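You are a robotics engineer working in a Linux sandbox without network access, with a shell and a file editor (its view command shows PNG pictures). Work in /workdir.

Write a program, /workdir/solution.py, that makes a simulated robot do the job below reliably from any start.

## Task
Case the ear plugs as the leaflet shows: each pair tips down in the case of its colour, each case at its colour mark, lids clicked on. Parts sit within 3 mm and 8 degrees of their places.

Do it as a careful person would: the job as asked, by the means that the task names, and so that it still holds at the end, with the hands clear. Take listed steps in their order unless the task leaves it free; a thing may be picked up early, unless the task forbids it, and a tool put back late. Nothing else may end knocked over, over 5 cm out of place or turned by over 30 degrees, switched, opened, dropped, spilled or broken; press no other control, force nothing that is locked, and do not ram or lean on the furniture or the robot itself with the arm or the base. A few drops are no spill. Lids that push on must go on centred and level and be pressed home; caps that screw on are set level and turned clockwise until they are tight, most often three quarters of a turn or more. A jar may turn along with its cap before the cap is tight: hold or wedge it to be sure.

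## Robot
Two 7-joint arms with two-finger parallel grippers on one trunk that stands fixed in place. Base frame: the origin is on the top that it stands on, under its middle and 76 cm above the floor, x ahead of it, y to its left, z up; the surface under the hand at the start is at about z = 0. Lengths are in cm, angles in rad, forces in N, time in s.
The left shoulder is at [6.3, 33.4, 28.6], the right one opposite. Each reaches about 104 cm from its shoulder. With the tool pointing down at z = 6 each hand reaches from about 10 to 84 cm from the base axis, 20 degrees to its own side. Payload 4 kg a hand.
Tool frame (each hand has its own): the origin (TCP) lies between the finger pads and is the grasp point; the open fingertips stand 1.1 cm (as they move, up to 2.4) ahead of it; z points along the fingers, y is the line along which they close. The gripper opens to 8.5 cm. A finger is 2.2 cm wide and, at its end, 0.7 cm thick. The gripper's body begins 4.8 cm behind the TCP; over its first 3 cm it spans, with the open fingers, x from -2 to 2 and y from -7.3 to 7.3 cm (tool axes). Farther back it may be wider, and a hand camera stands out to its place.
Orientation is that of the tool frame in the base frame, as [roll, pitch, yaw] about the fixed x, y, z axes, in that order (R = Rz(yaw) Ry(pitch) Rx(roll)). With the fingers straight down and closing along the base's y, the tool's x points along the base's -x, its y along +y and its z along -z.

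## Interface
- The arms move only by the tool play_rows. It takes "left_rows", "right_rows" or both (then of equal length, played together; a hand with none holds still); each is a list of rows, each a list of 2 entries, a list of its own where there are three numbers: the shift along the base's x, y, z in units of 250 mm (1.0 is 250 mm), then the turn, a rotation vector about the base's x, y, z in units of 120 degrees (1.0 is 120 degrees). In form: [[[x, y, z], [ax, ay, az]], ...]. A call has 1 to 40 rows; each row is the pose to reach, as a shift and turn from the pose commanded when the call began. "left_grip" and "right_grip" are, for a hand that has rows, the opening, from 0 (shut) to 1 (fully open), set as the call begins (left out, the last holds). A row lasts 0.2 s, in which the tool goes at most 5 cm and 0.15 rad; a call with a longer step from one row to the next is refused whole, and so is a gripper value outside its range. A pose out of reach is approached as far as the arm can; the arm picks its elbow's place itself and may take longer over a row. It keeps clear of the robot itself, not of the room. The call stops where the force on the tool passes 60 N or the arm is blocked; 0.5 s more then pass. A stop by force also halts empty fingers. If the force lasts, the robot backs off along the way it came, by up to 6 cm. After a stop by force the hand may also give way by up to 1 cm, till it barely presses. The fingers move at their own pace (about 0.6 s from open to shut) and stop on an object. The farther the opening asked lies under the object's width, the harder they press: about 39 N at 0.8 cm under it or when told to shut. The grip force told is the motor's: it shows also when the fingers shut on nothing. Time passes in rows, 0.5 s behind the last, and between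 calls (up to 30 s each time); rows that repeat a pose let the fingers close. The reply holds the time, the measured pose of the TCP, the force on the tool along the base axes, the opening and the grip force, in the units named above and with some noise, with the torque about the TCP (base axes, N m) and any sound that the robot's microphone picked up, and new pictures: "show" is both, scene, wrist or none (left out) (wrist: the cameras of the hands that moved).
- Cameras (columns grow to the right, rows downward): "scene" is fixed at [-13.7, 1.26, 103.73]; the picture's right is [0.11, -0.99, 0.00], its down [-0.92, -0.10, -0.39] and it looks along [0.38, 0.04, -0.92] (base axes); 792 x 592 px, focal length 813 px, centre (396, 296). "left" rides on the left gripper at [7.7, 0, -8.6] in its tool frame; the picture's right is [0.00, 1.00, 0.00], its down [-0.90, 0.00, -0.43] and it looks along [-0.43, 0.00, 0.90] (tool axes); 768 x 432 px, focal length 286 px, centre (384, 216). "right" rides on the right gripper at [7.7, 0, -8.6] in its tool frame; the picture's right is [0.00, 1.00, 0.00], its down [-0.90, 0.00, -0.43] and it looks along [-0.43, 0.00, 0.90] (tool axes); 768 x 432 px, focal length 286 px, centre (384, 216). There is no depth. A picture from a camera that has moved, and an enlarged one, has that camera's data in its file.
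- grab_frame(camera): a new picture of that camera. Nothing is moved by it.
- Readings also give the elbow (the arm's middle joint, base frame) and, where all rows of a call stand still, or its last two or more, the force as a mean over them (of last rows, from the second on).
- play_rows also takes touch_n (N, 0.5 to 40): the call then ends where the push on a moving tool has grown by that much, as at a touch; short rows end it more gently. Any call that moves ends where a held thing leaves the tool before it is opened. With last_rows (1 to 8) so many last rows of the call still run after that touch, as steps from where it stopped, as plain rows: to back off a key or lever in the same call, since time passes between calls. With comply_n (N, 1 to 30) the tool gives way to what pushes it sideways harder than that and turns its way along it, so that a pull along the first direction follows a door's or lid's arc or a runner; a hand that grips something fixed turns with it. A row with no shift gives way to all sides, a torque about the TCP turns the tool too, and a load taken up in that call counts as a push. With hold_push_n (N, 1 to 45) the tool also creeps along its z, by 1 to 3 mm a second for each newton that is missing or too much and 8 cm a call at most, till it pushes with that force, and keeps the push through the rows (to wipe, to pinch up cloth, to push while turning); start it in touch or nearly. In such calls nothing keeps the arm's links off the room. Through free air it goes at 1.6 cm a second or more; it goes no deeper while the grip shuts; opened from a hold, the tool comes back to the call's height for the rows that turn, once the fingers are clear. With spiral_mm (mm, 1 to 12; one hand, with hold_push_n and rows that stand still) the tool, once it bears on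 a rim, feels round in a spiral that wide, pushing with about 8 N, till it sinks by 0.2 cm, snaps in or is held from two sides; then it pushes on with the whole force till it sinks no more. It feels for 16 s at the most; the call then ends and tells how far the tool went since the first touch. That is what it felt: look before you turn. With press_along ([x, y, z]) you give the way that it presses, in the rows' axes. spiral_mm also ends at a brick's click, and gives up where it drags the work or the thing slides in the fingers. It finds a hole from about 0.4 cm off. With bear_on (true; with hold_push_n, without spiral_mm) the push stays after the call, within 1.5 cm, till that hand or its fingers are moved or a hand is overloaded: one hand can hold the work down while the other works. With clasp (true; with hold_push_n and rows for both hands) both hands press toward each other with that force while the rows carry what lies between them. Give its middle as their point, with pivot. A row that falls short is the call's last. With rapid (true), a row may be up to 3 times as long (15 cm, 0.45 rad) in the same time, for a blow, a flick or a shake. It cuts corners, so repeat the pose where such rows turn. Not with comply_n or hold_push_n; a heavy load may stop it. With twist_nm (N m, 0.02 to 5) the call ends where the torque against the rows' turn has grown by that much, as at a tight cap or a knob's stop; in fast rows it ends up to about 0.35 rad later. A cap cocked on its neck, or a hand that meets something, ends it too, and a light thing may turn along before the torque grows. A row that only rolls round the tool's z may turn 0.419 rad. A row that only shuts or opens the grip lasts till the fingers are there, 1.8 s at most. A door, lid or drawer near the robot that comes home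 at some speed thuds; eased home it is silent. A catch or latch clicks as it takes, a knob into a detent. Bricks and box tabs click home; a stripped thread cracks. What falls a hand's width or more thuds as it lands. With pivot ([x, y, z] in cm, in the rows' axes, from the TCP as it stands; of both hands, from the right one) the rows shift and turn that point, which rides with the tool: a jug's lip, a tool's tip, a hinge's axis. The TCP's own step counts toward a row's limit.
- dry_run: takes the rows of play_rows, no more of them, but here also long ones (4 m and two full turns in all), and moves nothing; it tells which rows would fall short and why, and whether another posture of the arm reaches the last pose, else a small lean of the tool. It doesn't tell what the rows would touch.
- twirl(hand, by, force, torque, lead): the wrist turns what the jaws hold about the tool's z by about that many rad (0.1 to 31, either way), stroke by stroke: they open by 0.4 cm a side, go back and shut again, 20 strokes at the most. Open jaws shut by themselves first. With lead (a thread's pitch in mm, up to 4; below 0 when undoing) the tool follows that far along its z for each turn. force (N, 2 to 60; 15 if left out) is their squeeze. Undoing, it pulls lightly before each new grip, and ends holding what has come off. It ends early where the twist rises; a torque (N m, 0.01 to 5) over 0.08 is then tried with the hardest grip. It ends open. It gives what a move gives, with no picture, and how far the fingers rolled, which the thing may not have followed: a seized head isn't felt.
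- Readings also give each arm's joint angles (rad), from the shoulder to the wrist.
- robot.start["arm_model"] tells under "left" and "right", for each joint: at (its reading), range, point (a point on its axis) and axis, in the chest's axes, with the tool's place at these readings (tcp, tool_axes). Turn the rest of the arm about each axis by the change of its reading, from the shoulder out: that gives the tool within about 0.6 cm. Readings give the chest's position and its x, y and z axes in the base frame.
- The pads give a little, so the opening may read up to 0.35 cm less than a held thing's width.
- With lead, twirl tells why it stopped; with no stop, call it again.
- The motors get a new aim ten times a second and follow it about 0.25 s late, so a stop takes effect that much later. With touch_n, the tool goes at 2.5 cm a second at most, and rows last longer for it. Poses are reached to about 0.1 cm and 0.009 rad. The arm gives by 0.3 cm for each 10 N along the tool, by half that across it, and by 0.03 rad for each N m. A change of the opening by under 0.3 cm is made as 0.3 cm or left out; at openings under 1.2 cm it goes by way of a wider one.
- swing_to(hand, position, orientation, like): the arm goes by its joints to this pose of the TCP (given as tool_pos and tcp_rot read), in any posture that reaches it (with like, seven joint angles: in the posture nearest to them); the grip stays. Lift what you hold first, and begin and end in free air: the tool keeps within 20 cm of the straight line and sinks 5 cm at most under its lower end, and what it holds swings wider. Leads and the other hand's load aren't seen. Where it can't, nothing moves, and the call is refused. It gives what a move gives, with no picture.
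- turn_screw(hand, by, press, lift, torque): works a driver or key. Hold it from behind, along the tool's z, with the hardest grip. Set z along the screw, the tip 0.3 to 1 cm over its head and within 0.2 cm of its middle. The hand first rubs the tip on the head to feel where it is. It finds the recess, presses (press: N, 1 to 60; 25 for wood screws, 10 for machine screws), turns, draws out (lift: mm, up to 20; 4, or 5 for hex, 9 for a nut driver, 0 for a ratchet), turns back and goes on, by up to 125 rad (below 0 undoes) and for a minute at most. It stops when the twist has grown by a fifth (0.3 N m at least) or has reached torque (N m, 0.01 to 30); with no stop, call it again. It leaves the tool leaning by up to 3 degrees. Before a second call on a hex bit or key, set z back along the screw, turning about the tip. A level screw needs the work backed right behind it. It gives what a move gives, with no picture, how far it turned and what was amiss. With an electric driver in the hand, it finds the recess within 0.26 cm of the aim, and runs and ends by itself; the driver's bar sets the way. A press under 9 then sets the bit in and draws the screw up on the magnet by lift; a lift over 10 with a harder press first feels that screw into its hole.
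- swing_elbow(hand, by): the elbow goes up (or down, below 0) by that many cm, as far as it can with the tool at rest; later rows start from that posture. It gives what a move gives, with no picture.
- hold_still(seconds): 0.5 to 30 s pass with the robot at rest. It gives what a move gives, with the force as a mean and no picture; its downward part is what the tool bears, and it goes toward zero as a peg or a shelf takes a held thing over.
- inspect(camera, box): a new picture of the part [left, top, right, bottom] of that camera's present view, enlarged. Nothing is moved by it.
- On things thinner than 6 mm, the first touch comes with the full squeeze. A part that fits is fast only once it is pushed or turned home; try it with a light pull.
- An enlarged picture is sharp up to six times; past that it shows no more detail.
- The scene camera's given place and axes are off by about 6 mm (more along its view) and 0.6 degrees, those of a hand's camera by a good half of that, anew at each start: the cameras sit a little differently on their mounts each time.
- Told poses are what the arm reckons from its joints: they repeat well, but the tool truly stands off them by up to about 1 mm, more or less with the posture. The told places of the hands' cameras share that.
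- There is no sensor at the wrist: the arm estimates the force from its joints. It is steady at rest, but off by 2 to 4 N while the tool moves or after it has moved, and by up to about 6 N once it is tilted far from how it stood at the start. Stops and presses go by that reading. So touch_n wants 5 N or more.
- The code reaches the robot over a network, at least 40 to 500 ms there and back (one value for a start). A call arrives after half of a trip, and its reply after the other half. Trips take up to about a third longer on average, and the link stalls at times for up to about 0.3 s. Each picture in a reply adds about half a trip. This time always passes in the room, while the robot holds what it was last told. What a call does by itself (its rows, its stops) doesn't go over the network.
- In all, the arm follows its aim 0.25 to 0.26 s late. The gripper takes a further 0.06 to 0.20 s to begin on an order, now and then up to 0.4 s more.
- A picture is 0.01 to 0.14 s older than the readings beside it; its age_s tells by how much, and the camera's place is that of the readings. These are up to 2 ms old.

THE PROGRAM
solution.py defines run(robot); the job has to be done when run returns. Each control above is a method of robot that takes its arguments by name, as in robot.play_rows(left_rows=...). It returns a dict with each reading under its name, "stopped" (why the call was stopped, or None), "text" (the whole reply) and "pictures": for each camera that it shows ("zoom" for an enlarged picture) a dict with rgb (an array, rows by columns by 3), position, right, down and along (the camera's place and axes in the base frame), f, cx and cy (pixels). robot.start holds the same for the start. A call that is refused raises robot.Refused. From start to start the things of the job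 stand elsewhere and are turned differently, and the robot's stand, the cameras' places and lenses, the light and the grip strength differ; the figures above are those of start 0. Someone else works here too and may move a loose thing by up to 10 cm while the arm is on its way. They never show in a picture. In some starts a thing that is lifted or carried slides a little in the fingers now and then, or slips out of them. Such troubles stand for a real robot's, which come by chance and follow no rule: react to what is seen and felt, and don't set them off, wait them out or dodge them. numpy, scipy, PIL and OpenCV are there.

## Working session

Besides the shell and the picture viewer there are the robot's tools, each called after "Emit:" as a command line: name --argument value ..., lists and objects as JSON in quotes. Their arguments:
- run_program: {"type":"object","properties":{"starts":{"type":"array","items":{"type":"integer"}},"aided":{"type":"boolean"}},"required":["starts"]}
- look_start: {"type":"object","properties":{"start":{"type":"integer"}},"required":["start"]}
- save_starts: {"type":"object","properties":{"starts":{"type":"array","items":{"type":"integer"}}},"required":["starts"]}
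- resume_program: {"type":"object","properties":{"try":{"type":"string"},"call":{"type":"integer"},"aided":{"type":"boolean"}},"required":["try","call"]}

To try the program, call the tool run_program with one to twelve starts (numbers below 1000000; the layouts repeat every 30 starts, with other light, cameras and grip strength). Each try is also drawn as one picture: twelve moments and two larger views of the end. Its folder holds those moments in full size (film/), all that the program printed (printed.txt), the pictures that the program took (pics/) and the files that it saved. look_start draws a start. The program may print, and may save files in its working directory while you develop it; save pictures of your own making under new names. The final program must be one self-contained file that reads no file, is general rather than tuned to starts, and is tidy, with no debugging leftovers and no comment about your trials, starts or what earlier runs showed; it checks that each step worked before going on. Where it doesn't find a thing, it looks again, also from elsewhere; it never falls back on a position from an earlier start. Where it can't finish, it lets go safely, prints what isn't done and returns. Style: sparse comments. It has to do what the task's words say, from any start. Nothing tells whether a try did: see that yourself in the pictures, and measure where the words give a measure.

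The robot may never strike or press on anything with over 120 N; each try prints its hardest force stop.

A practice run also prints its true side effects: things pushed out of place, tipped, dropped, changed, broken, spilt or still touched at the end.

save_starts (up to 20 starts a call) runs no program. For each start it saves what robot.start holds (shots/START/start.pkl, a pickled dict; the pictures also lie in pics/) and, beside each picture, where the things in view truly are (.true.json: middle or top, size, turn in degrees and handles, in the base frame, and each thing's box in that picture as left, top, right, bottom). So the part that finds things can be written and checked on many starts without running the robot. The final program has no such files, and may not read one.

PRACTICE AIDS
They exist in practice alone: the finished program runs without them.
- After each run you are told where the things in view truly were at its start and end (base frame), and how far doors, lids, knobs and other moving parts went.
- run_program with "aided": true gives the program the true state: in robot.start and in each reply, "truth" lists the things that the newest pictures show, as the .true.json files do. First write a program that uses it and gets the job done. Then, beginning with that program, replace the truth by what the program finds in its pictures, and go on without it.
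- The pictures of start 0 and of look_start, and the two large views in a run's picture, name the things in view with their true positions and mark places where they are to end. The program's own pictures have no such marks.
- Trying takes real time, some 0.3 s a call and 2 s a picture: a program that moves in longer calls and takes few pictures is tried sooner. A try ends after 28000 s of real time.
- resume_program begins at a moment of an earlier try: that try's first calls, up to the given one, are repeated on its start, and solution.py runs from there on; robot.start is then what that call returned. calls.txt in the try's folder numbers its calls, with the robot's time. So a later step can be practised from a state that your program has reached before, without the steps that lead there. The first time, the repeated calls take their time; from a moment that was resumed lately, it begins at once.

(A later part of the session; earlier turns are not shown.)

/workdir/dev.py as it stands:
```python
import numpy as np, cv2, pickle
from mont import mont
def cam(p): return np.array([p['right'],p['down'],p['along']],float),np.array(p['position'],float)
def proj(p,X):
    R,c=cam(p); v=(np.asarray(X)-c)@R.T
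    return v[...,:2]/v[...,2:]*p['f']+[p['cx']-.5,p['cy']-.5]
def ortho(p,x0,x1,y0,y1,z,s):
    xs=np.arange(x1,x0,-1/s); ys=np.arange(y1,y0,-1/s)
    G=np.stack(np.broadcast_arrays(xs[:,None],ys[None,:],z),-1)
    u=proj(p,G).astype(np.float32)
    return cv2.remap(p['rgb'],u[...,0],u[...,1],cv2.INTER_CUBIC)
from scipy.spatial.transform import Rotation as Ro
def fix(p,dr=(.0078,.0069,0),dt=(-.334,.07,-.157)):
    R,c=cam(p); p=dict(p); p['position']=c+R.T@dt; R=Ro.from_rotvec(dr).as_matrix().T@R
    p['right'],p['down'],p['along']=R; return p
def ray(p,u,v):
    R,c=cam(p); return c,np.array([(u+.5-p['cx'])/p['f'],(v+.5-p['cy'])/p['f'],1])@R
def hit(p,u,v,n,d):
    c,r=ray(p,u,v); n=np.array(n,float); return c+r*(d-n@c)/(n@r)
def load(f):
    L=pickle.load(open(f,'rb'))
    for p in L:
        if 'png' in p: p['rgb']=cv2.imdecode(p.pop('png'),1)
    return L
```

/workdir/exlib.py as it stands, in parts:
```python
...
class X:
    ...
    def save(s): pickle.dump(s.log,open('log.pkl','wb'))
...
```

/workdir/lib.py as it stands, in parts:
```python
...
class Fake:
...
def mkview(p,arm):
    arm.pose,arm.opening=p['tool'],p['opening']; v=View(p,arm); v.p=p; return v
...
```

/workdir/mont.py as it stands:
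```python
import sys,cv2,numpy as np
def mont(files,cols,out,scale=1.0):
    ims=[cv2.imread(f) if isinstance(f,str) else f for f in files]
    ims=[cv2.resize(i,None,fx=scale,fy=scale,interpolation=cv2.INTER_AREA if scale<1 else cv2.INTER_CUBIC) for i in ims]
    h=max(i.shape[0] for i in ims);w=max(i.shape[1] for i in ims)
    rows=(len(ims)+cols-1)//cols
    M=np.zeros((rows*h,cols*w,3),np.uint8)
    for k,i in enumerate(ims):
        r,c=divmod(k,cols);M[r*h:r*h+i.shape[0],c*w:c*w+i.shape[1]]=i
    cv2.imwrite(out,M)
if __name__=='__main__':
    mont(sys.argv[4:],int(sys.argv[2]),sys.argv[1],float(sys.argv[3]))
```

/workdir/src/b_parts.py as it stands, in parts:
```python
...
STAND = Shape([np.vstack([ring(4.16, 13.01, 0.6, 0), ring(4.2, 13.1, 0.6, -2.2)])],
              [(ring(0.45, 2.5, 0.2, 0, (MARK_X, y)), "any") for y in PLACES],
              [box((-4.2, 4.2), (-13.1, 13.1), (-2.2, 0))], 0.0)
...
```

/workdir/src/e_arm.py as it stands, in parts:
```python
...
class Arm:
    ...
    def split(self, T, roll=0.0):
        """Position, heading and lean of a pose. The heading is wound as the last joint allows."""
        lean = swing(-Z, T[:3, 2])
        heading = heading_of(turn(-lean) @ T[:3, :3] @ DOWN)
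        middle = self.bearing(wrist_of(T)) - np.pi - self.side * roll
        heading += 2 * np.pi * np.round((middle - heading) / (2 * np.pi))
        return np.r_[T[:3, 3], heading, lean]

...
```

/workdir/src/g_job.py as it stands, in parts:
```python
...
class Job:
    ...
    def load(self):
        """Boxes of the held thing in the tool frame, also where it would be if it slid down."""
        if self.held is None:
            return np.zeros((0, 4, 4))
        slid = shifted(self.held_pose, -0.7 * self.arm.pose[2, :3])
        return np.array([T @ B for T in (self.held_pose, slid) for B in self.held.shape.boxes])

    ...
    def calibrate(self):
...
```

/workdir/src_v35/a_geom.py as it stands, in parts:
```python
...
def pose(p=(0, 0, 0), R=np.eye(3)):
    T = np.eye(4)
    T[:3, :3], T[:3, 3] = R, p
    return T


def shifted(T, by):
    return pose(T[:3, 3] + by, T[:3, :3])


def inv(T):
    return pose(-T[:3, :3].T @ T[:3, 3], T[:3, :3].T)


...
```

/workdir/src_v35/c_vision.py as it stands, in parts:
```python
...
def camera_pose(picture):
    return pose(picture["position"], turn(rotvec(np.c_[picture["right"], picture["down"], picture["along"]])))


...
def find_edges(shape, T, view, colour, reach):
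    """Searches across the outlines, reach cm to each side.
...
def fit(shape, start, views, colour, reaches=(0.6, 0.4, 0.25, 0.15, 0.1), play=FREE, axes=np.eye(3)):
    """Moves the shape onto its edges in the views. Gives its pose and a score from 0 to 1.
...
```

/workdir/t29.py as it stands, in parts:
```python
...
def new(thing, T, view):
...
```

View /workdir/v/a.png

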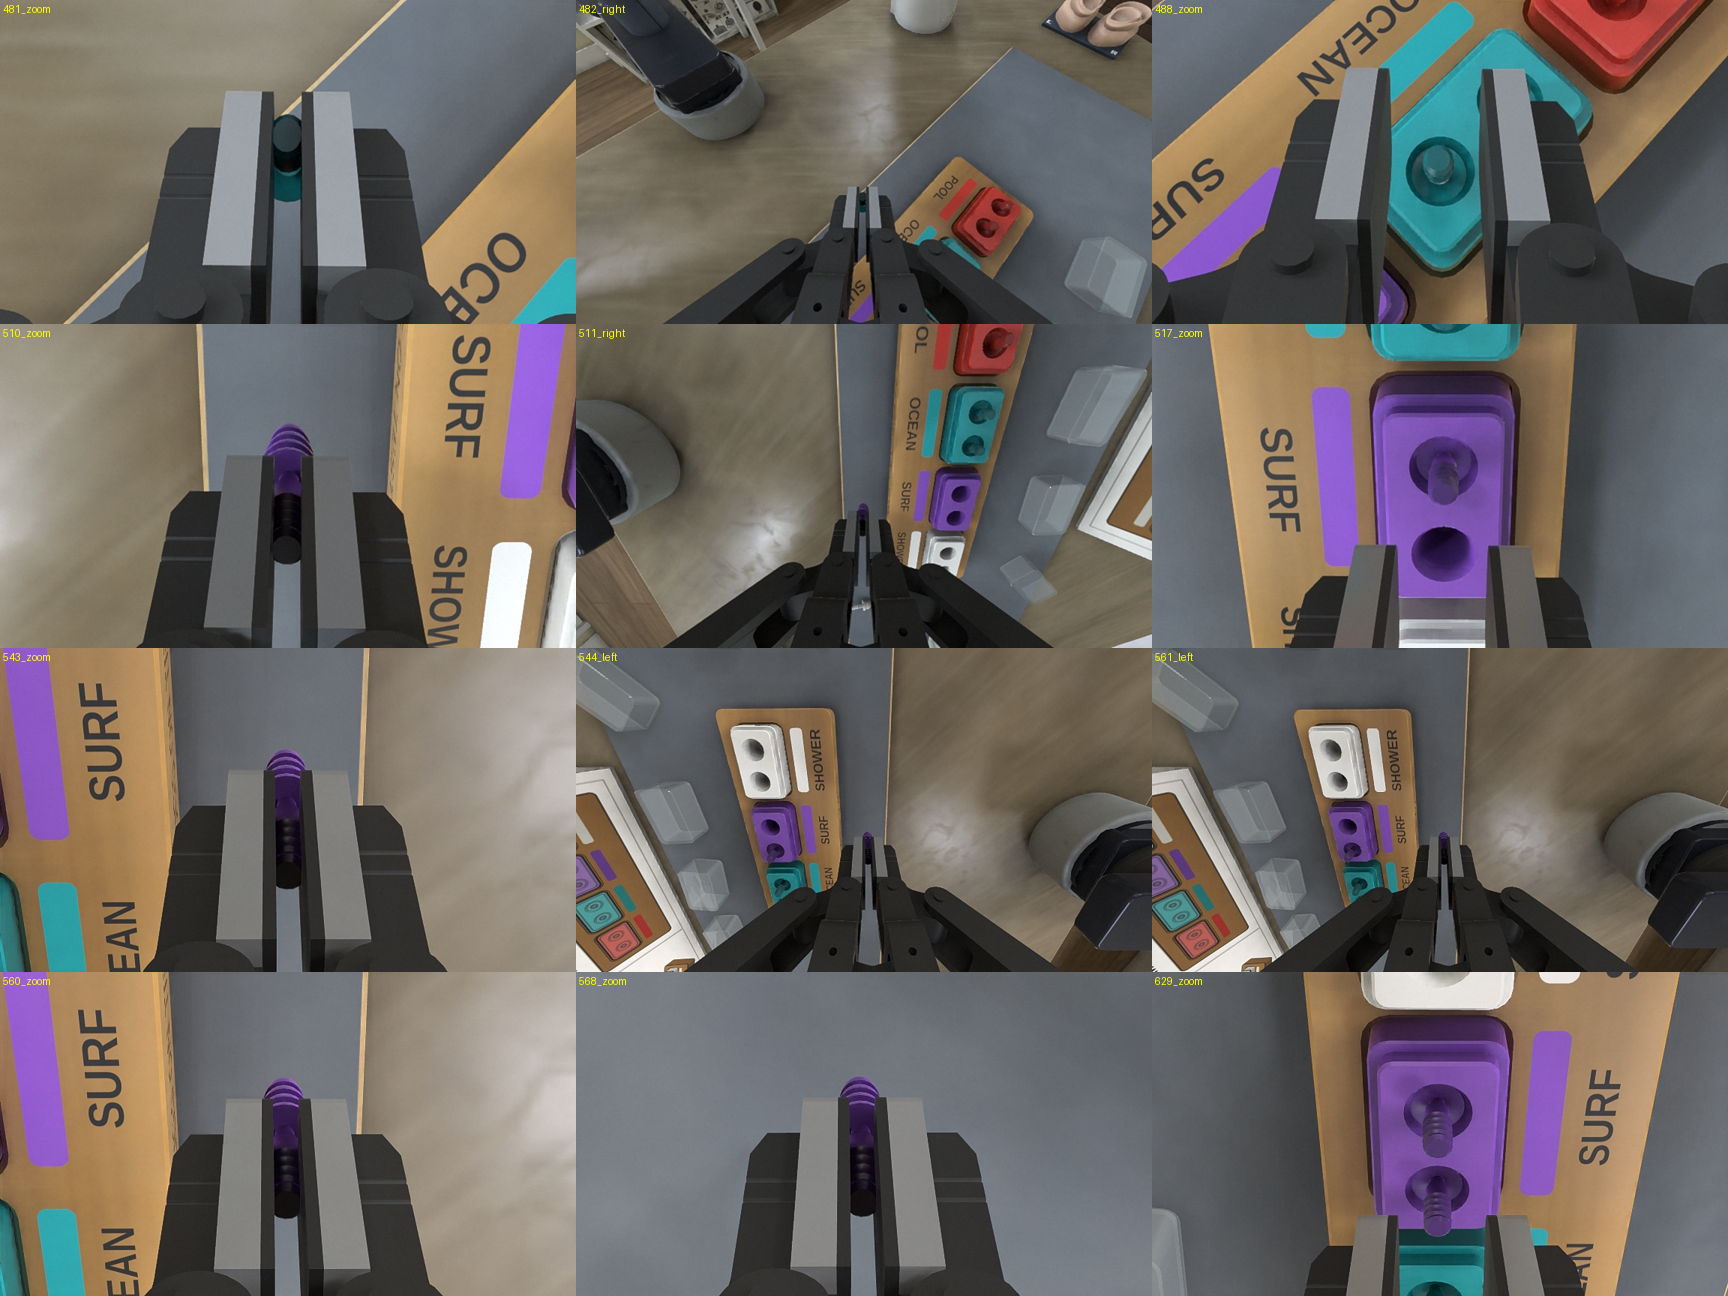

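```bash
cd /workdir && sed -n 60,183p src/c_vision.py && grep -n "def calibrate" -A32 src/d_find.py
```

```text
        eye = self.camera[:3, 3]
        return self.sample(self.project([[point]]))[1].all() and angle(point - eye, -Z) < rad(58)

    def sample(self, uv):
        """Colours at a grid of picture points, and where they count."""
        uv = np.clip(uv, -9, 9000).astype(np.float32)
        hidden = cv2.remap(self.hidden, uv, None, cv2.INTER_NEAREST, borderValue=1)
        return cv2.remap(self.rgb, uv, None, cv2.INTER_LINEAR, borderMode=cv2.BORDER_REPLICATE), hidden == 0


def along_loop(points, uv, spacing):
    """Evenly spaced points of a closed outline, their pixels and their outward normals."""
    edges = np.roll(uv, -1, 0) - uv
    ends = np.r_[0, np.cumsum(norm(edges))]
    s = np.arange(spacing / 2, max(ends[-1], spacing), max(spacing, ends[-1] / 400))
    k = np.minimum(np.searchsorted(ends, s), len(uv)) - 1
    t = ((s - ends[k]) / (ends[k + 1] - ends[k] + 1e-9))[:, None]
    outward = np.sign(np.sum(uv[:, 0] * edges[:, 1] - uv[:, 1] * edges[:, 0]))
    return points[k] + t * (np.roll(points, -1, 0)[k] - points[k]), unit(edges[k, ::-1]) * (outward, -outward)


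def outlines(shape, T, view, colour):
    """What the view should show of the shape: points, normals in the picture and cue of each outline."""
    spacing = max(2.5, 0.12 * view.scale(T[:3, 3]))
    hulls, found = [], []
    for piece in shape.pieces:
        points = apply(T, piece)
        uv = view.project(points)
        k = cv2.convexHull(uv.astype(np.float32), returnPoints=False)[:, 0]
        hulls.append((points[k], uv[k]))
    for own in hulls:
        points, normals = along_loop(*own, spacing)
        for other in hulls:
            if other is not own:
                corners, inward = along_loop(other[1], other[1], spacing)
                outside = ((view.project(points)[:, None] - corners) * inward).sum(2).max(1) > 0.3
                points, normals = points[outside], normals[outside]
        found.append((points, normals, colour))
    if unit(view.camera[:3, 3] - T[:3, 3]) @ T[:3, 2] > 0.25:
        for rim, name in shape.rims:
            points = apply(T, rim)
            found.append((*along_loop(points, view.project(points), spacing), name))
    return [outline for outline in found if len(outline[0])]


def find_edges(shape, T, view, colour, reach):
    """Searches across the outlines, reach cm to each side.

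    Gives for each point in sight: the point, the slope of its pixel offset with its place, the edge's offset in
    pixels and the edge's strength from 0 to 1; also the share of the points that is in sight.
    """
    scale = view.scale(T[:3, 3])
    step = max(reach * scale, 1.5) / 8
    span = int(np.ceil(max(1.0, 0.025 * scale) / step))
    across = step * np.arange(-9 - span, 10 + span)
    camera, rows, total = view.camera, [np.zeros((0, 8))], 1
    for points, normals, name in outlines(shape, T, view, colour):
        grid = view.project(points)[:, None] + across[:, None] * normals[:, None]
        aside = normals[:, None, ::-1] * (1, -1) * max(0.8, 0.04 * scale)
        samples = [view.sample(grid + k * aside) for k in (-1, 0, 1)]
        rgb, seen = np.mean([s[0] for s in samples], 0), samples[1][1]
        if name == "any":
            rise = norm(rgb[:, :-2 * span] - rgb[:, 2 * span:]) / (rgb[:, span:-span].mean(2) + 20) / 0.2
        else:
            level = cue(rgb, name)
            rise = (level[:, :-2 * span] - level[:, 2 * span:]) / 0.5
        rise *= seen[:, :-2 * span] & seen[:, 2 * span:]
        peak = (rise[:, 1:-1] >= rise[:, :-2]) & (rise[:, 1:-1] >= rise[:, 2:])
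        k = np.argmax(peak * np.tanh(rise[:, 1:-1]) * (1 - 0.6 * np.linspace(-1, 1, 17) ** 2), 1)
        i = np.arange(len(k))
        a, b, c = rise[i, k], rise[i, k + 1], rise[i, k + 2]
        offset = step * (k - 8 + np.clip(0.5 * (a - c) / np.minimum(a - 2 * b + c, -1e-6), -0.5, 0.5))
        q = apply(inv(camera), points)
        slope = np.c_[normals, -(normals * q[:, :2]).sum(1) / q[:, 2]] * (view.f / q[:, 2:]) @ camera[:3, :3].T
        in_sight = seen[:, 9:10 + 2 * span].all(1) & (q[:, 2] > 1)
        rows.append(np.c_[points, slope, offset, np.clip(b, 0, 1) * peak[i, k]][in_sight])
        total += len(points)
    rows = np.vstack(rows)
    return rows[:, :3], rows[:, 3:6], rows[:, 6], rows[:, 7], len(rows) / total


def robust_step(J, offsets, weights, tolerance, stiffness, pull):
    step = np.zeros(J.shape[1])
    for _ in range(4):
        w = weights / (1 + ((offsets - J @ step) / tolerance) ** 2) / tolerance ** 2
        step = np.linalg.solve(J.T @ (J * w[:, None]) + stiffness, J.T @ (w * offsets) + stiffness @ pull)
    return step


def nudged(T, step, about):
    R = turn(step[3:])
    return pose(about + step[:3] + R @ (T[:3, 3] - about), R @ T[:3, :3])


FREE = (3, 3, 3, 1, 1, 1)
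FLAT = (3, 3, 1e-3, 1e-4, 1e-4, 1)


def fit(shape, start, views, colour, reaches=(0.6, 0.4, 0.25, 0.15, 0.1), play=FREE, axes=np.eye(3)):
    """Moves the shape onto its edges in the views. Gives its pose and a score from 0 to 1.

    Play tells how far it may well lie from the start, along and about the given axes.
    """
    T, frame = start, np.kron(np.eye(2), axes)
    stiffness = frame @ np.diag(1 / np.square(play)) @ frame.T
    for reach in reaches if views else ():
        centre = apply(T, Z * shape.middle)
        found = [find_edges(shape, T, view, colour, reach) for view in views]
        points, slopes, offsets, strengths = (np.concatenate(part) for part in list(zip(*found))[:4])
        pull = np.r_[apply(start, Z * shape.middle) - centre, rotvec(start[:3, :3] @ T[:3, :3].T)]
        J = np.c_[slopes, np.cross(points - centre, slopes)]
        tolerance = np.maximum(0.5, 0.35 * reach * norm(slopes))
        T = nudged(T, robust_step(J, offsets, 0.2 * strengths, tolerance, stiffness, pull), centre)
    return T, agreement(shape, T, views, colour)


def agreement(shape, T, views, colour):
    hits = sights = 0.0
    for view in views:
        _, slopes, offsets, strengths, share = find_edges(shape, T, view, colour, 0.12)
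        if len(offsets):
            hits += share * np.mean(strengths / (1 + (offsets / np.maximum(1.0, 0.06 * norm(slopes))) ** 4))
            sights += share
    return hits / max(sights, 0.3)
68:def calibrate(arm, stand, views):
69-    """Finds the stand's pose and, the first time, how the hand's camera sits on its mount."""
70-    mount, give = arm.mount, 1e-3 if arm.calibrated else 1
71-    stiffness = np.diag(1 / np.square(np.r_[FLAT, np.repeat([0.5, 0.02], 3) * give]))
72-    chart = Chart(stand[0, 3] + np.array([-11, 11]), stand[1, 3] + np.array([-22, 22]))
73-    spotted = spot_stand(views, chart, [heading_of(stand)])[0]
74-    stand = spotted[0]
75-    for k, reach in enumerate((0.4, 0.4, 0.3, 0.2, 0.15, 0.1, 0.1)):
76-        parts = []
77-        for view, near in zip(views, [stand] * len(views) if k else spotted):
78-            points, slopes, offsets, strengths, _ = find_edges(STAND, near, view, "any", reach)
79-            offsets += (slopes * (points - apply(stand @ inv(near), points))).sum(1)
80-            R, eye = view.camera[:3, :3], view.camera[:3, 3]
81-            parts.append(np.c_[slopes, np.cross(points - stand[:3, 3], slopes), -slopes @ R,
82-                               -np.cross(points - eye, slopes) @ R, offsets, strengths])
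83-        parts = np.vstack(parts)
84-        back = inv(arm.mount) @ mount
85-        pull = np.r_[np.zeros(6), back[:3, 3], rotvec(back[:3, :3])]
86-        tolerance = 5 * reach if k else 8
87-        step = robust_step(parts[:, :12], parts[:, 12], parts[:, 13], tolerance, stiffness, pull)
88-        stand = nudged(stand, step[:6], stand[:3, 3])
89-        arm.mount = arm.mount @ pose(step[6:9], turn(step[9:]))
90-    return stand, agreement(STAND, stand, views, "any")
91-
92-
93-def standing_out(chart, view, z, colour):
94-    """How much each place of the plane at z has the colour; NaN where it isn't seen."""
95-    rgb, seen = chart.layer(view, z)
96-    level = cue(rgb, colour)
97-    if colour in ("white", "clear") and seen.any():
98-        steps = 30 if colour == "white" else 8
99-        coarse = np.where(seen, level, np.median(level[seen]))[::3, ::3]
100-        ground = cv2.medianBlur(np.uint8(np.clip(coarse * steps, 0, 255)), 25)
```

```bash
cd /workdir && cat > pv.py <<'E'
# Views from the pics of an unaided run
from lib import *
import json
from PIL import Image
CAM=None
def arm_for(name):
    s=pickle.load(open('/workdir/shots/0/start.pkl','rb'))
    T=pose(s[name+'_tool_pos'],Rotation.from_euler('xyz',s[name+'_tcp_rot']).as_matrix())
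    a=Fake(name); a.camera=inv(T)@camera_pose(s['pictures'][name]); return a
def pview(run,n,arm,opening=8.5):
    p=json.load(open(f'/workdir/runs/{run}/pics/{n}.json')); p['rgb']=np.array(Image.open(f'/workdir/runs/{run}/pics/{n}.png').convert('RGB'))
    p['tool']=camera_pose(p)@inv(arm.camera); p['opening']=opening
    return mkview(p,arm)
def names(run,hand): return sorted(f.split('/')[-1][:-4] for f in glob.glob(f'/workdir/runs/{run}/pics/*_{hand}.png'))[1:]
E
python3 - <<'E'
from pv import *
np.set_printoptions(precision=2,suppress=True)
run='055_start344'; S0=pose((29.3,0,3.1))
for hand,cal in (('right',slice(1,8)),('left',slice(0,7))):
    arm=arm_for(hand); ns=names(run,hand)
    S,sc=calibrate(arm,S0,[pview(run,n,arm) for n in ns[cal]]); arm.calibrated=True
    print(hand,S[:3,3],sc)
    for n in ns[15:]:
        v=pview(run,n,arm,8.5 if False else 3)
        share=find_edges(STAND,S,v,'any',.1)[4]
        if share<.25: continue
        c=[fit(STAND,shifted(S,Y*dy),[v],'any',(0.35,.2,.12,.1),(1,1,1e-3,1e-4,1e-4,.01)) for dy in (0,.6)]
        print(n,round(share,2),*[f'{(T-S)[:2,3]} {s:.2f}' for T,s in c])
E
```

```text
right [29.26 -0.07  3.1 ] 0.8979714123757722
089_right 0.55 [ 0.   -0.09] 0.83 [0.  0.5] 0.63
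120_right 0.73 [0.01 0.03] 0.89 [0.01 0.41] 0.69
150_right 0.73 [ 0.01 -0.09] 0.89 [0.02 0.81] 0.72
180_right 0.38 [-0.01 -0.04] 0.93 [-0.   0.4] 0.76
434_right 0.81 [0.19 0.28] 0.81 [0.18 0.85] 0.89
437_right 0.53 [0.23 0.19] 0.78 [0.23 0.64] 0.94
441_right 0.95 [0.2  0.14] 0.71 [0.2  0.64] 0.92
446_right 0.73 [ 0.22 -0.04] 0.63 [0.22 0.68] 0.92
449_right 0.47 [0.23 0.39] 0.86 [0.23 0.63] 0.93
453_right 0.76 [ 0.16 -0.04] 0.71 [0.16 0.59] 0.85
456_right 0.42 [ 0.25 -0.19] 0.73 [0.25 0.78] 0.89
482_right 0.35 [0.08 0.12] 0.59 [0.08 0.71] 0.77
511_right 0.66 [0.19 0.22] 0.82 [0.19 0.66] 0.92
left [29.3  -0.05  3.1 ] 0.8941554130954728
271_left 0.4 [-0.07 -0.01] 0.96 [-0.07  0.4 ] 0.80
300_left 0.5 [-0.04 -0.03] 0.97 [-0.03  0.38] 0.83
326_left 0.58 [-0.05 -0.01] 0.93 [-0.04  0.31] 0.81
356_left 0.81 [0.01 0.02] 0.93 [0.01 0.55] 0.80
359_left 0.91 [0.03 0.03] 0.73 [0.03 0.41] 0.61
362_left 0.88 [ 0.01 -0.04] 0.94 [0.01 0.71] 0.75
365_left 0.49 [-0.05 -0.12] 0.63 [-0.06  0.81] 0.51
369_left 0.37 [ 0.01 -0.01] 0.86 [0.01 0.42] 0.75
544_left 0.74 [0.17 0.22] 0.64 [0.17 0.63] 0.83
553_left 0.75 [0.19 0.18] 0.63 [0.19 0.64] 0.83
561_left 0.76 [0.19 0.14] 0.63 [0.18 0.63] 0.82
580_left 0.82 [0.2  0.16] 0.79 [0.2  0.56] 0.92
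583_left 0.55 [0.19 0.44] 0.85 [0.19 0.72] 0.94
587_left 0.95 [0.18 0.2 ] 0.72 [0.18 0.66] 0.94
592_left 0.7 [0.21 0.19] 0.66 [0.2  0.67] 0.88
595_left 0.48 [0.19 0.03] 0.82 [0.19 0.65] 0.95
599_left 0.79 [ 0.16 -0.1 ] 0.78 [0.16 0.68] 0.92
603_left 0.42 [ 0.19 -0.18] 0.66 [0.18 0.63] 0.85
623_left 0.83 [ 0.15 -0.06] 0.60 [0.15 0.68] 0.82
709_left 0.61 [0.19 0.06] 0.50 [0.18 0.74] 0.67
720_left 0.8 [0.21 0.19] 0.78 [0.21 0.47] 0.90
723_left 0.55 [0.23 0.31] 0.82 [0.23 0.69] 0.95
727_left 0.94 [0.17 0.12] 0.68 [0.17 0.66] 0.90
732_left 0.71 [0.21 0.19] 0.66 [0.2  0.66] 0.88
735_left 0.49 [0.23 0.18] 0.83 [0.23 0.65] 0.95
739_left 0.75 [ 0.21 -0.09] 0.76 [0.2  0.68] 0.92
742_left 0.46 [ 0.17 -0.06] 0.62 [0.17 0.59] 0.79
761_left 0.41 [0.14 0.29] 0.83 [0.14 0.65] 0.95
791_left 0.59 [0.14 0.22] 0.79 [0.14 0.65] 0.89
820_left 0.79 [0.2  0.02] 0.63 [0.19 0.58] 0.86
850_left 0.64 [0.2  0.12] 0.60 [0.2  0.68] 0.80
```

```bash
cd /workdir && sed -n '350,412p' runs/055_start344/calls.txt | sed 's/ s play_rows/P/; s/ s dry_run/d/' | tr '\n' ';'; python3 - <<'E'
from pv import *
np.set_printoptions(precision=2,suppress=True)
arm=arm_for('left'); run='055_start344'
from PIL import ImageDraw
ns=['340_zoom','342_zoom','378_left','388_zoom','390_zoom','402_zoom','417_zoom','419_zoom','465_zoom']
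im=Image.new('RGB',(3*576,3*324))
for k,n in enumerate(ns):
    v=pview(run,n,arm); print(n,v.tool[:3,3],'z',v.tool[:3,2],'x',v.tool[:3,0])
    p=Image.fromarray(v.p['rgb']).resize((576,324)); ImageDraw.Draw(p).text((3,3),n,fill='yellow'); im.paste(p,(576*(k%3),324*(k//3)))
im.save('v/a.png')
E
sed -n '/^HAND/,/^def gripper/p' src/b_parts.py; grep -n "def gripper" -A8 src/b_parts.py
```

```text
350 370.2P;351 370.3 s inspect;352 370.5d;353 371.4P;354 373.8P;355 375.4P;356 376.8P;357 377.7d;358 379.3 s swing_elbow;359 382.1P;360 384.1P;361 386.0P;362 386.1 s inspect;363 387.1P;364 388.9P;365 390.9P;366 391.9P;367 393.2P;368 395.9d;369 395.9d;370 396.0d;371 396.0d;372 396.1d;373 398.3P;374 400.2P;375 401.6P;376 401.6 s inspect;377 402.8P;378 402.9 s inspect;379 406.2d;380 408.8P;381 411.2P;382 413.5P;383 414.7P;384 417.8P;385 423.9P;386 430.1P;387 432.1P;388 432.1d;389 435.1P;390 438.2P;391 439.4P;392 439.4 s grab_frame;393 439.6d;394 441.3P;395 441.4 s grab_frame;396 441.4d;397 444.2P;398 445.6P;399 445.6 s grab_frame;400 445.7d;401 448.9P;402 449.8P;403 449.9 s grab_frame;404 450.0d;405 451.3P;406 451.4 s grab_frame;407 451.5d;408 452.8P;409 453.9P;410 453.9 s grab_frame;411 454.1d;412 456.0P;340_zoom [ 29.82 -33.6    9.84] z [ 0.02 -0.17 -0.99] x [ 0.11 -0.98  0.17]
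342_zoom [ 30.24 -37.05   6.36] z [ 0.02 -0.17 -0.99] x [ 0.11 -0.98  0.17]
378_left [ 36.38 -38.56  18.03] z [-0.   -0.42 -0.91] x [-0.   -0.91  0.42]
388_zoom [ 32.37 -32.92   9.79] z [ 0.   -0.24 -0.97] x [-0.06  0.97 -0.24]
390_zoom [ 32.45 -36.38   6.27] z [ 0.   -0.24 -0.97] x [-0.06  0.97 -0.24]
402_zoom [28.42 20.95  7.81] z [-0.24  0.02 -0.97] x [ 0.97  0.   -0.24]
417_zoom [27.53 15.67 10.75] z [ 0.17  0.47 -0.86] x [0.29 0.81 0.5 ]
419_zoom [28.7  19.01  7.28] z [ 0.17  0.48 -0.86] x [0.29 0.81 0.51]
465_zoom [30.21 20.88 10.78] z [ 0.5  -0.01 -0.86] x [-0.86  0.01 -0.5 ]
HAND = np.array([box((-3.8, 3.8), (-4.3, 4.3), (-14, -7)), *drum(4.2, (-33, -14)),
                 pose((7.7, 0, -8.6), turn(Y * rad(-25.5))) @ box((-1.7, 1.7), (-2.3, 2.3), (-3, 0.3))])
```

View /workdir/v/a.png

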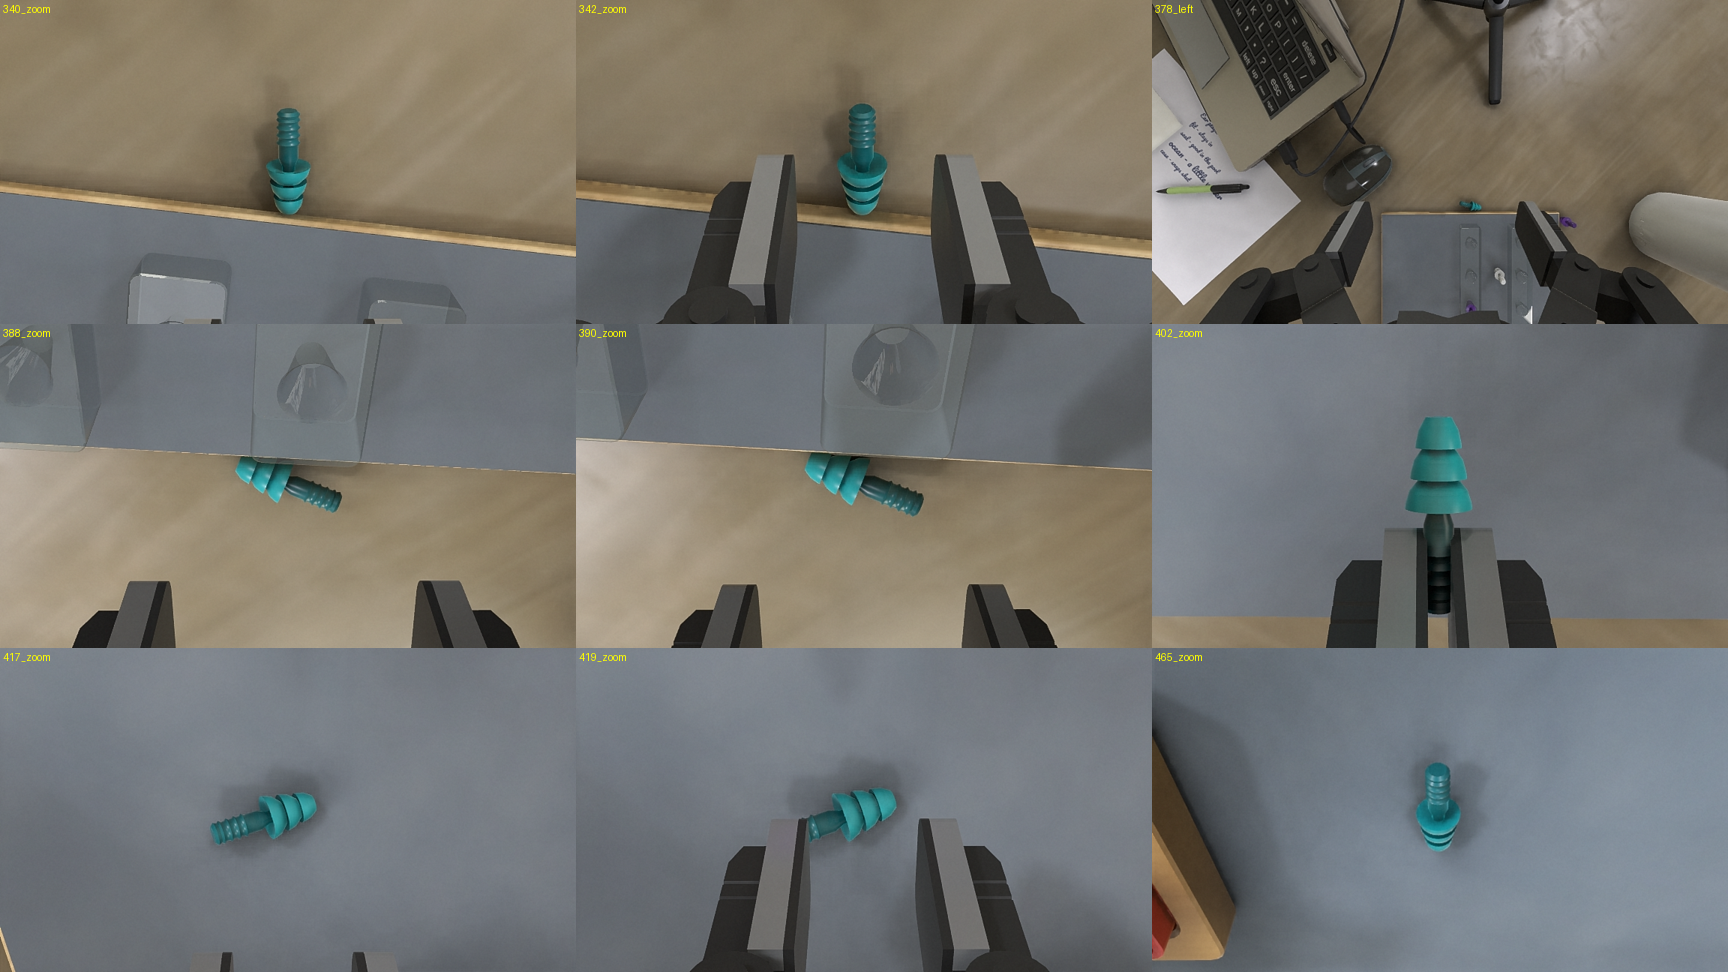

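```bash
cd /workdir && cat > solution.py <<'E'
def run(robot):
    s=robot.start
    print({k:v for k,v in s.items() if k.startswith('left') and ('pos' in k or 'rot' in k or 'elbow' in k or 'angles' in k or 'force' in k)})
E
```

```text
(no output)
```

Emit:
resume_program --try "055_start344" --call 361

```text
start 344: the program ran to its end; ended at 386 s after 0 calls; force stops 0; side effects: sampler plug teal is still touched; picture: runs/056_start344/film.png
truly, at the start (base frame, cm): sample case middle [21.9, 30.3, 2.1], turned -150.0 degrees; sample ear plug middle [22.1, -28.7, 2.4], turned -57.0 degrees; sample ear plug middle [35.2, -16.5, 2.4], turned -14.0 degrees; sample case middle [34.9, 21.7, 2.1], turned -12.0 degrees; sample ear plug middle [21.8, -16.8, 2.4], turned -78.0 degrees; sample ear plug middle [30.1, -36.6, 0.6], turned 4.0 degrees; sample case middle [32.8, 31.6, 2.1], turned 165.0 degrees; sample ear plug middle [19.9, -33.9, 1.5], turned -31.0 degrees; sample ear plug middle [32.7, -23.2, 2.6], turned -90.0 degrees; sample case middle [19.8, 21.2, 1.9], turned -170.0 degrees; sample ear plug middle [22.6, -19.8, 1.5], turned -94.0 degrees; sample ear plug middle [29.0, -27.4, 2.4], turned -47.0 degrees; sample case lid middle [40.3, 13.2, 2.1], turned -86.0 degrees; sample case lid middle [40.3, 4.4, 2.1], turned -96.0 degrees; sample case lid middle [40.3, -4.4, 2.1], turned -87.0 degrees; sample case lid middle [41.7, -14.4, 2.1], turned 136.0 degrees
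truly, at the end (base frame, cm): sample case middle [30.6, 9.9, 3.5], turned -90.0 degrees; sample ear plug middle [30.7, 11.1, 4.4], turned -49.0 degrees; sample ear plug middle [30.7, 8.8, 4.4], turned -114.0 degrees; sample case middle [30.7, 3.7, 3.5], turned -90.0 degrees; sample ear plug middle [30.7, 4.9, 4.4], turned -77.0 degrees; sample case middle [30.7, -2.5, 3.5], turned 90.0 degrees; sample ear plug middle [19.9, -33.9, 1.5], turned -31.0 degrees; sample ear plug middle [33.1, -22.5, 2.6], turned -90.0 degrees; sample case middle [30.8, -8.6, 3.5], turned -90.0 degrees; sample ear plug middle [22.9, -19.1, 1.5], turned -94.0 degrees; sample ear plug middle [29.4, -26.7, 2.4], turned -47.0 degrees; sample case lid middle [40.4, 13.9, 2.1], turned -86.0 degrees; sample case lid middle [40.5, 5.1, 2.1], turned -96.0 degrees; sample case lid middle [40.5, -3.7, 2.1], turned -87.0 degrees; sample case lid middle [42.0, -13.7, 2.1], turned 136.0 degrees; sample stand middle [29.5, 0.7, 2.0], turned -90.0 degrees
{'left_tool_pos': [28.37, 20.98, 7.81], 'left_tcp_rot': [-3.126, 0.239, 0.002], 'left_contact_force': [-0.3, 0.3, 0.7], 'left_grasp_force': 39.6, 'left_joint angles': [0.307, 0.466, -0.113, 2.234, -0.049, 0.67, -0.374], 'left_elbow': [24.11, 27.8, 66.19]}
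```

```bash
cd /workdir && cat src/f_plan.py; sed -n 1,132p src/b_parts.py
```

```text
# ---------------------------------------------------------------- grasps and clearance

FAR = 2.5
HOVER = 3.5
WIDTH_OF_STEM = 0.55


def grown(boxes, margin):
    boxes = np.array(boxes).reshape(-1, 4, 4)
    boxes[:, :3, :3] *= 1 + margin / np.linalg.norm(boxes[:, :3, :3], axis=1, keepdims=True)
    return boxes


def gaps(A, B):
    """For each box of B, how far at least it is from all boxes of A, up to FAR. Below 0 they overlap."""
    A = np.reshape(A, (-1, 4, 4))
    apart = A[:, None, :3, 3] - B[:, :3, 3]
    i, j = np.nonzero((abs(apart) - abs(A[:, None, :3, :3]).sum(3) - abs(B[:, :3, :3]).sum(2)).max(2) < FAR)
    edges = np.concatenate([A[i, :3, :3], B[j, :3, :3]], 2)
    sides = unit(edges.transpose(0, 2, 1))
    axes = np.concatenate([sides, np.cross(sides[:, :3, None], sides[:, None, 3:]).reshape(-1, 9, 3)], 1)
    along = abs(axes @ apart[i, j, :, None])[..., 0] - abs(axes @ edges).sum(2)
    least = np.full(len(B), FAR)
    np.minimum.at(least, j, ((along - 1e-4) / (norm(axes) + 1e-9)).max(1))
    return least


def gripper(opening):
    return np.concatenate([fingers(opening), HAND])


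def lowest(boxes):
    return np.min(boxes[:, 2, 3] - abs(boxes[:, 2, :3]).sum(1))


def backed_off(T, by):
    """The pose drawn back upward, square to the line along which the fingers close."""
    return shifted(T, by * unit(Z - T[:3, 1] * T[2, 1]))


def spot_under(shape, T):
    """The point under a shape's middle, just below its lowest point."""
    return np.r_[apply(T, Z * shape.middle)[:2], apply(T, np.vstack(shape.pieces))[:, 2].min() - 0.05]


def resting_at(spot, shape, T):
    return shifted(T, spot - spot_under(shape, T))


def crowding(T, width, opening, obstacles):
    """How tight it is for the hand to come down to a pose and shut there; infinite if it would touch."""
    swept = [backed_off(T, by) @ gripper(opening) for by in (0, 1.5, HOVER, 7)]
    swept += [T @ fingers(w) for w in (width, (width + opening) / 2)]
    room = gaps(np.concatenate(swept), obstacles)
    return np.sum(np.maximum(0, 1 - room / 0.8) ** 2) if room.min() > 0 else np.inf


@dataclass
class Grasp:
    """The tool's pose in a thing's frame, once the shutting fingers have turned the thing by twist.

    Only some grasps let the thing be put in its place.
    """
    pose: np.ndarray
    twist: np.ndarray
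    width: float
    cost: float
    seats: bool


def grasps(thing):
    up = thing.pose[2, :3]
    found = []

    def add(tip, closing, approach, width, cost, seats, twist=0.0):
        tilt = angle(-approach, up)
        if tilt < rad(62) and abs(closing @ up) < 0.6:
            T = pose(tip - approach * fingertip(width), np.c_[np.cross(closing, approach), closing, approach])
            turned = nudged(np.eye(4), np.r_[0, 0, 0, up * twist], Z * thing.shape.middle)
            found.append(Grasp(T, turned, width, cost + 2 * abs(twist) + (tilt / rad(50)) ** 2, seats))

    leans = rad(np.arange(-60, 61, 10))
    standing = thing.tilt < rad(45)
    if thing.kind == "plug":
        sides, twists, asides = [(Y, 1.2), (-Y, 1.2)], rad((0, 20, -20, 35, -35)), (0, 0.4, -0.4, 0.8, -0.8)
        turns = np.arange(0, 360, 15) if standing else (90, 270, 80, 100, 260, 280)
        shifts = (0, 0.35, -0.35) if standing else (0, 0.25, -0.25, 0.5, -0.5, 0.75, -0.75)
        for a, lean, aside, higher in itertools.product(rad(turns), leans[1:-1], shifts, (0, 0.25)):
            closing = turn(Z * a) @ X
            approach = turn(closing * lean) @ -Z
            tip = Z * (max(1.9, 1.7 + 0.56 * np.tan(abs(lean))) + higher) + aside * np.cross(closing, approach)
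            cost = (lean / rad(45)) ** 2 + abs(aside) + 4 * higher + 2 * abs(closing @ up)
            add(tip, closing, approach, WIDTH_OF_STEM, cost, True)
    else:
        sides, twists, asides = [(Y, 3.2), (-Y, 3.2), (X, 5.4), (-X, 5.4)], (0,), (0,)
        sides += [] if standing else [(Z, 2.3), (-Z, 2.3)]
        for (closing, width), lean, aside, higher in itertools.product(sides if standing else [], leans[2:-2],
                                                                       (0, 1, -1), (0, 0.35)):
            height = (0.9 if thing.kind == "case" else 0.55) + higher + 1.1 * np.sin(abs(lean))
            tip = Z * height + np.cross(closing, Z) * aside * (1.0 if width < 4 else 0.4)
            cost = (lean / rad(35)) ** 2 + 0.8 * abs(aside) + 6 * higher
            add(tip, closing, turn(closing * lean) @ -Z, width, cost, width < 4)
    for (closing, width), lean, aside, twist, depth in itertools.product([] if standing else sides, leans, asides,
                                                                         twists, (0.25, 0.05)):
        approach = turn(closing * lean) @ unit(closing * (closing @ up) - up)
        tip = Z * thing.shape.middle + depth * approach + aside * np.cross(closing, approach)
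        add(tip, closing, approach, width, abs(aside) + 2 * (depth < 0.1), False, twist)
    if thing.kind == "plug" and thing.tilt > rad(12):
        along = unit(np.cross(Y, up))
        samples = np.random.default_rng(0).uniform(-1, 1, (2500, 5)) * (np.pi, 0.5, 0.2, 1, 0.13)
        for a, lean, cant, aside, depth in samples:
            closing = turn(up * a) @ unit(along + up * cant)
            approach = turn(closing * lean) @ unit(closing * (closing @ up) - up)
            tip = Z * PLUG.middle - (0.32 + depth) * up + aside * np.cross(closing, approach)
            cost = 1.5 + abs(aside) + 6 * abs(closing[2]) * norm(closing[:2]) + 6 * abs(cant) - 4 * depth
            add(tip, closing, approach, 1.2 + 1.75 * abs(closing[2]), cost, False)
    return sorted(found, key=lambda grasp: grasp.cost)


@dataclass
class Plan:
    cost: float
    arm: Arm
    thing: Thing
    grasp: Grasp
    opening: float
    goal: np.ndarray

    @property
    def pick(self):
        return self.thing.pose @ self.grasp.twist @ self.grasp.pose


def plans(thing, goals, obstacles, arms, reluctance):
    """Ways to move a thing to one of the (pose, cost) pairs that goals gives for a grasp."""
    found = []
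    for grasp in grasps(thing):
        if len({id(plan.grasp) for plan in found}) > 8 and grasp.cost + 0.6 > min(plan.cost for plan in found):
            break
        pick, options = thing.pose @ grasp.twist @ grasp.pose, goals(grasp)
        able = [arm for arm in arms if options and max(arm.strain(pick), arm.strain(backed_off(pick, 7))) < 1]
        if not able:
            continue
        tight, opening = min((crowding(pick, grasp.width, grasp.width + slack, obstacles) + extra, grasp.width + slack)
                             for slack, extra in ((1.5, 0), (0.8, 0.6)))
        for goal, extra in options if tight < np.inf else []:
            place = goal @ grasp.pose
            cost = grasp.cost + tight + extra + crowding(place, grasp.width, grasp.width + 1, obstacles)
            for arm in able if cost < np.inf else []:
                strains = np.array([arm.strain(pick), arm.strain(place), arm.strain(shifted(place, Z * HOVER))])
                travel = abs(arm.split(pick)[3] - arm.split(place)[3]) / 15
                if strains.max() < 1:
                    found.append(Plan(cost + reluctance(arm, pick) + strains @ strains + travel,
                                      arm, thing, grasp, opening, goal))
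    return found


# ---------------------------------------------------------------- shapes

COLOURS = ("red", "teal", "purple", "white")
BOARD_TOP, STAND_TOP = 0.9, 3.1
PLACES = (9.3, 3.1, -3.1, -9.3)
MARK_X, POCKET_X, POCKET_DEPTH = -1.48, 1.2, 0.7
HOLE_X, PLUG_SEAT, LID_SEAT = 1.15, 0.5, 1.8
CUBE = np.array(list(itertools.product((-1.0, 1.0), repeat=3)))


def box(x, y, z):
    """A box, as the matrix that takes the cube from -1 to 1 there."""
    spans = np.array([x, y, z], float)
    return pose(spans.mean(1), np.diag((spans[:, 1] - spans[:, 0]) / 2))


def bar(a, b, half_x, half_y):
    """A box from a to b, both in the y-z plane."""
    a, b = np.array(a), np.array(b)
    return pose((a + b) / 2, np.c_[X * half_x, np.cross(unit(b - a), X) * half_y, (b - a) / 2])


def drum(radius, z):
    """Boxes that together make an eight-sided column."""
    slab = box((-radius, radius), (-0.41 * radius, 0.41 * radius), z)
    return [pose(R=turn(Z * a)) @ slab for a in rad((0, 45, 90, 135))]


def ring(half_x, half_y, radius, z, at=(0, 0)):
    points = []
    for k, (sx, sy) in enumerate(((1, 1), (-1, 1), (-1, -1), (1, -1))):
        a = (k + np.linspace(0, 1, 6)) * np.pi / 2
        points.append(np.c_[at[0] + sx * (half_x - radius) + radius * np.cos(a),
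                            at[1] + sy * (half_y - radius) + radius * np.sin(a), np.full(6, z)])
    return np.vstack(points)


def circle(radius, z, at=(0, 0)):
    a = np.linspace(0, 2 * np.pi, 20, endpoint=False)
    return np.c_[at[0] + radius * np.cos(a), at[1] + radius * np.sin(a), np.full(20, z)]


def lathe(*profile):
    return np.vstack([circle(r, z) for z, r in profile])


@dataclass
class Shape:
    """Convex pieces make the silhouette; rims are flat outlines that face up. The origin is at the foot."""
    pieces: list
    rims: list
    boxes: list
    middle: float


CASE = Shape([np.vstack([ring(2.7, 1.6, 0.55, 0.05), ring(2.7, 1.6, 0.55, 1.75)]),
              np.vstack([ring(2.5, 1.4, 0.45, 1.8), ring(2.5, 1.4, 0.45, 2.15), ring(2.35, 1.3, 0.35, 2.3)])],
             [(circle(0.78, 2.3, (x, 0)), "dark") for x in (-HOLE_X, HOLE_X)],
             [box((-2.7, 2.7), (-1.6, 1.6), (0, 1.8)), box((-2.5, 2.5), (-1.4, 1.4), (1.8, 2.3))], 1.15)
CASE_TOP = Shape([np.vstack([ring(2.7, 1.6, 0.55, z) for z in (0.6, 1.75)]), CASE.pieces[1]], CASE.rims, [], 1.15)
LID = Shape([np.vstack([ring(2.7, 1.6, 0.55, 0), ring(2.7, 1.6, 0.55, 2.1), ring(2.5, 1.4, 0.35, 2.3)])],
            [], [box((-2.7, 2.7), (-1.6, 1.6), (0, 2.3))], 1.15)
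PLUG = Shape([lathe((0, 0.18), (0.45, 0.375), (0.93, 0.515), (1.47, 0.62)),
              lathe((1.47, 0.3), (2.95, 0.3), (3.0, 0.25))], [],
             [box((-0.55, 0.55), (-0.55, 0.55), (0.2, 1.55)), box((-0.3, 0.3), (-0.3, 0.3), (0, 3))], 1.5)
HOLE = Shape([], [(circle(0.78, 2.3 - PLUG_SEAT), "dark")], [], 2.3 - PLUG_SEAT)
STEM = Shape([lathe((1.75, 0.3), (2.95, 0.3), (3.0, 0.25))], [], [], 2.5)
STAND = Shape([np.vstack([ring(4.16, 13.01, 0.6, 0), ring(4.2, 13.1, 0.6, -2.2)])],
              [(ring(0.45, 2.5, 0.2, 0, (MARK_X, y)), "any") for y in PLACES],
              [box((-4.2, 4.2), (-13.1, 13.1), (-2.2, 0))], 0.0)
BOARD = Shape([], [(ring(12, 35, 0.01, 0), "any")],
              [box((-12, 12), (-35, 35), (-2, 0))] +
              [box((x - 1.25, x + 1.25), (-33.4, -17.2), (0, 1.9)) for x in (-6.2, 0.2)], 0.0)
LEAFLET = Shape([], [], [pose(R=turn(Y * rad(20))) @ box((0, 3), (-21, 21), (0, 28.5))], 0.0)
MAST = box((-12, 8.5), (-5, 5), (0, 99))
BEYOND = np.array([box((21, 60), (-60, 60), (-1, 6)), box((-9, 60), (43, 60), (-1, 4)),
                   box((12, 60), (-60, -39), (-1, 4)), box((-9, 60), (-80, -54), (-1, 42))])
SHAPES = {"case": CASE, "plug": PLUG, "lid": LID}


@dataclass(eq=False)
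class Thing:
    kind: str
    colour: str
    pose: np.ndarray
    score: float = 0.0

    @property
    def shape(self):
        return SHAPES[self.kind]

    @property
    def centre(self):
        return apply(self.pose, Z * self.shape.middle)

    @property
    def tilt(self):
        return angle(self.pose[:3, 2], Z)

    @property
    def boxes(self):
        return self.pose @ np.array(self.shape.boxes)

    @property
    def name(self):
        return f"{self.colour} {self.kind}"


FULL_OPENING = 8.5


def fingertip(opening):
    """How far the fingertips stand ahead of the TCP."""
    return np.sqrt(5.75 ** 2 - (opening / 2 - 0.55) ** 2) - 3.36


def fingers(opening):
    """Boxes of the two fingers in the tool frame; the pads come first."""
    w, tip = opening / 2, fingertip(opening)
    one = [box((-1.1, 1.1), (w, w + 0.7), (tip - 3.8, tip)),
           box((-0.75, 0.75), (w + 0.7, w + 1.3), (tip - 3.8, tip - 1.15)),
           box((-1.9, 1.9), (w + 0.1, w + 1.25), (tip - 5.1, tip - 3.9)),
           bar((0, w + 0.7, tip - 4.5), (0, 1.3, -7.7), 1.9, 0.6),
           bar((0, w + 1.0, tip - 4.3), (0, w + 2.4, tip - 6.3), 1.35, 0.6),
           bar((0, w + 2.4, tip - 6.1), (0, 3.6 + 0.7 * w, -8.0), 1.35, 0.65)]
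    return np.array([mirror @ part for part in one for mirror in (np.eye(4), np.diag([1.0, -1, 1, 1]))])


HAND = np.array([box((-3.8, 3.8), (-4.3, 4.3), (-14, -7)), *drum(4.2, (-33, -14)),
                 pose((7.7, 0, -8.6), turn(Y * rad(-25.5))) @ box((-1.7, 1.7), (-2.3, 2.3), (-3, 0.3))])
```

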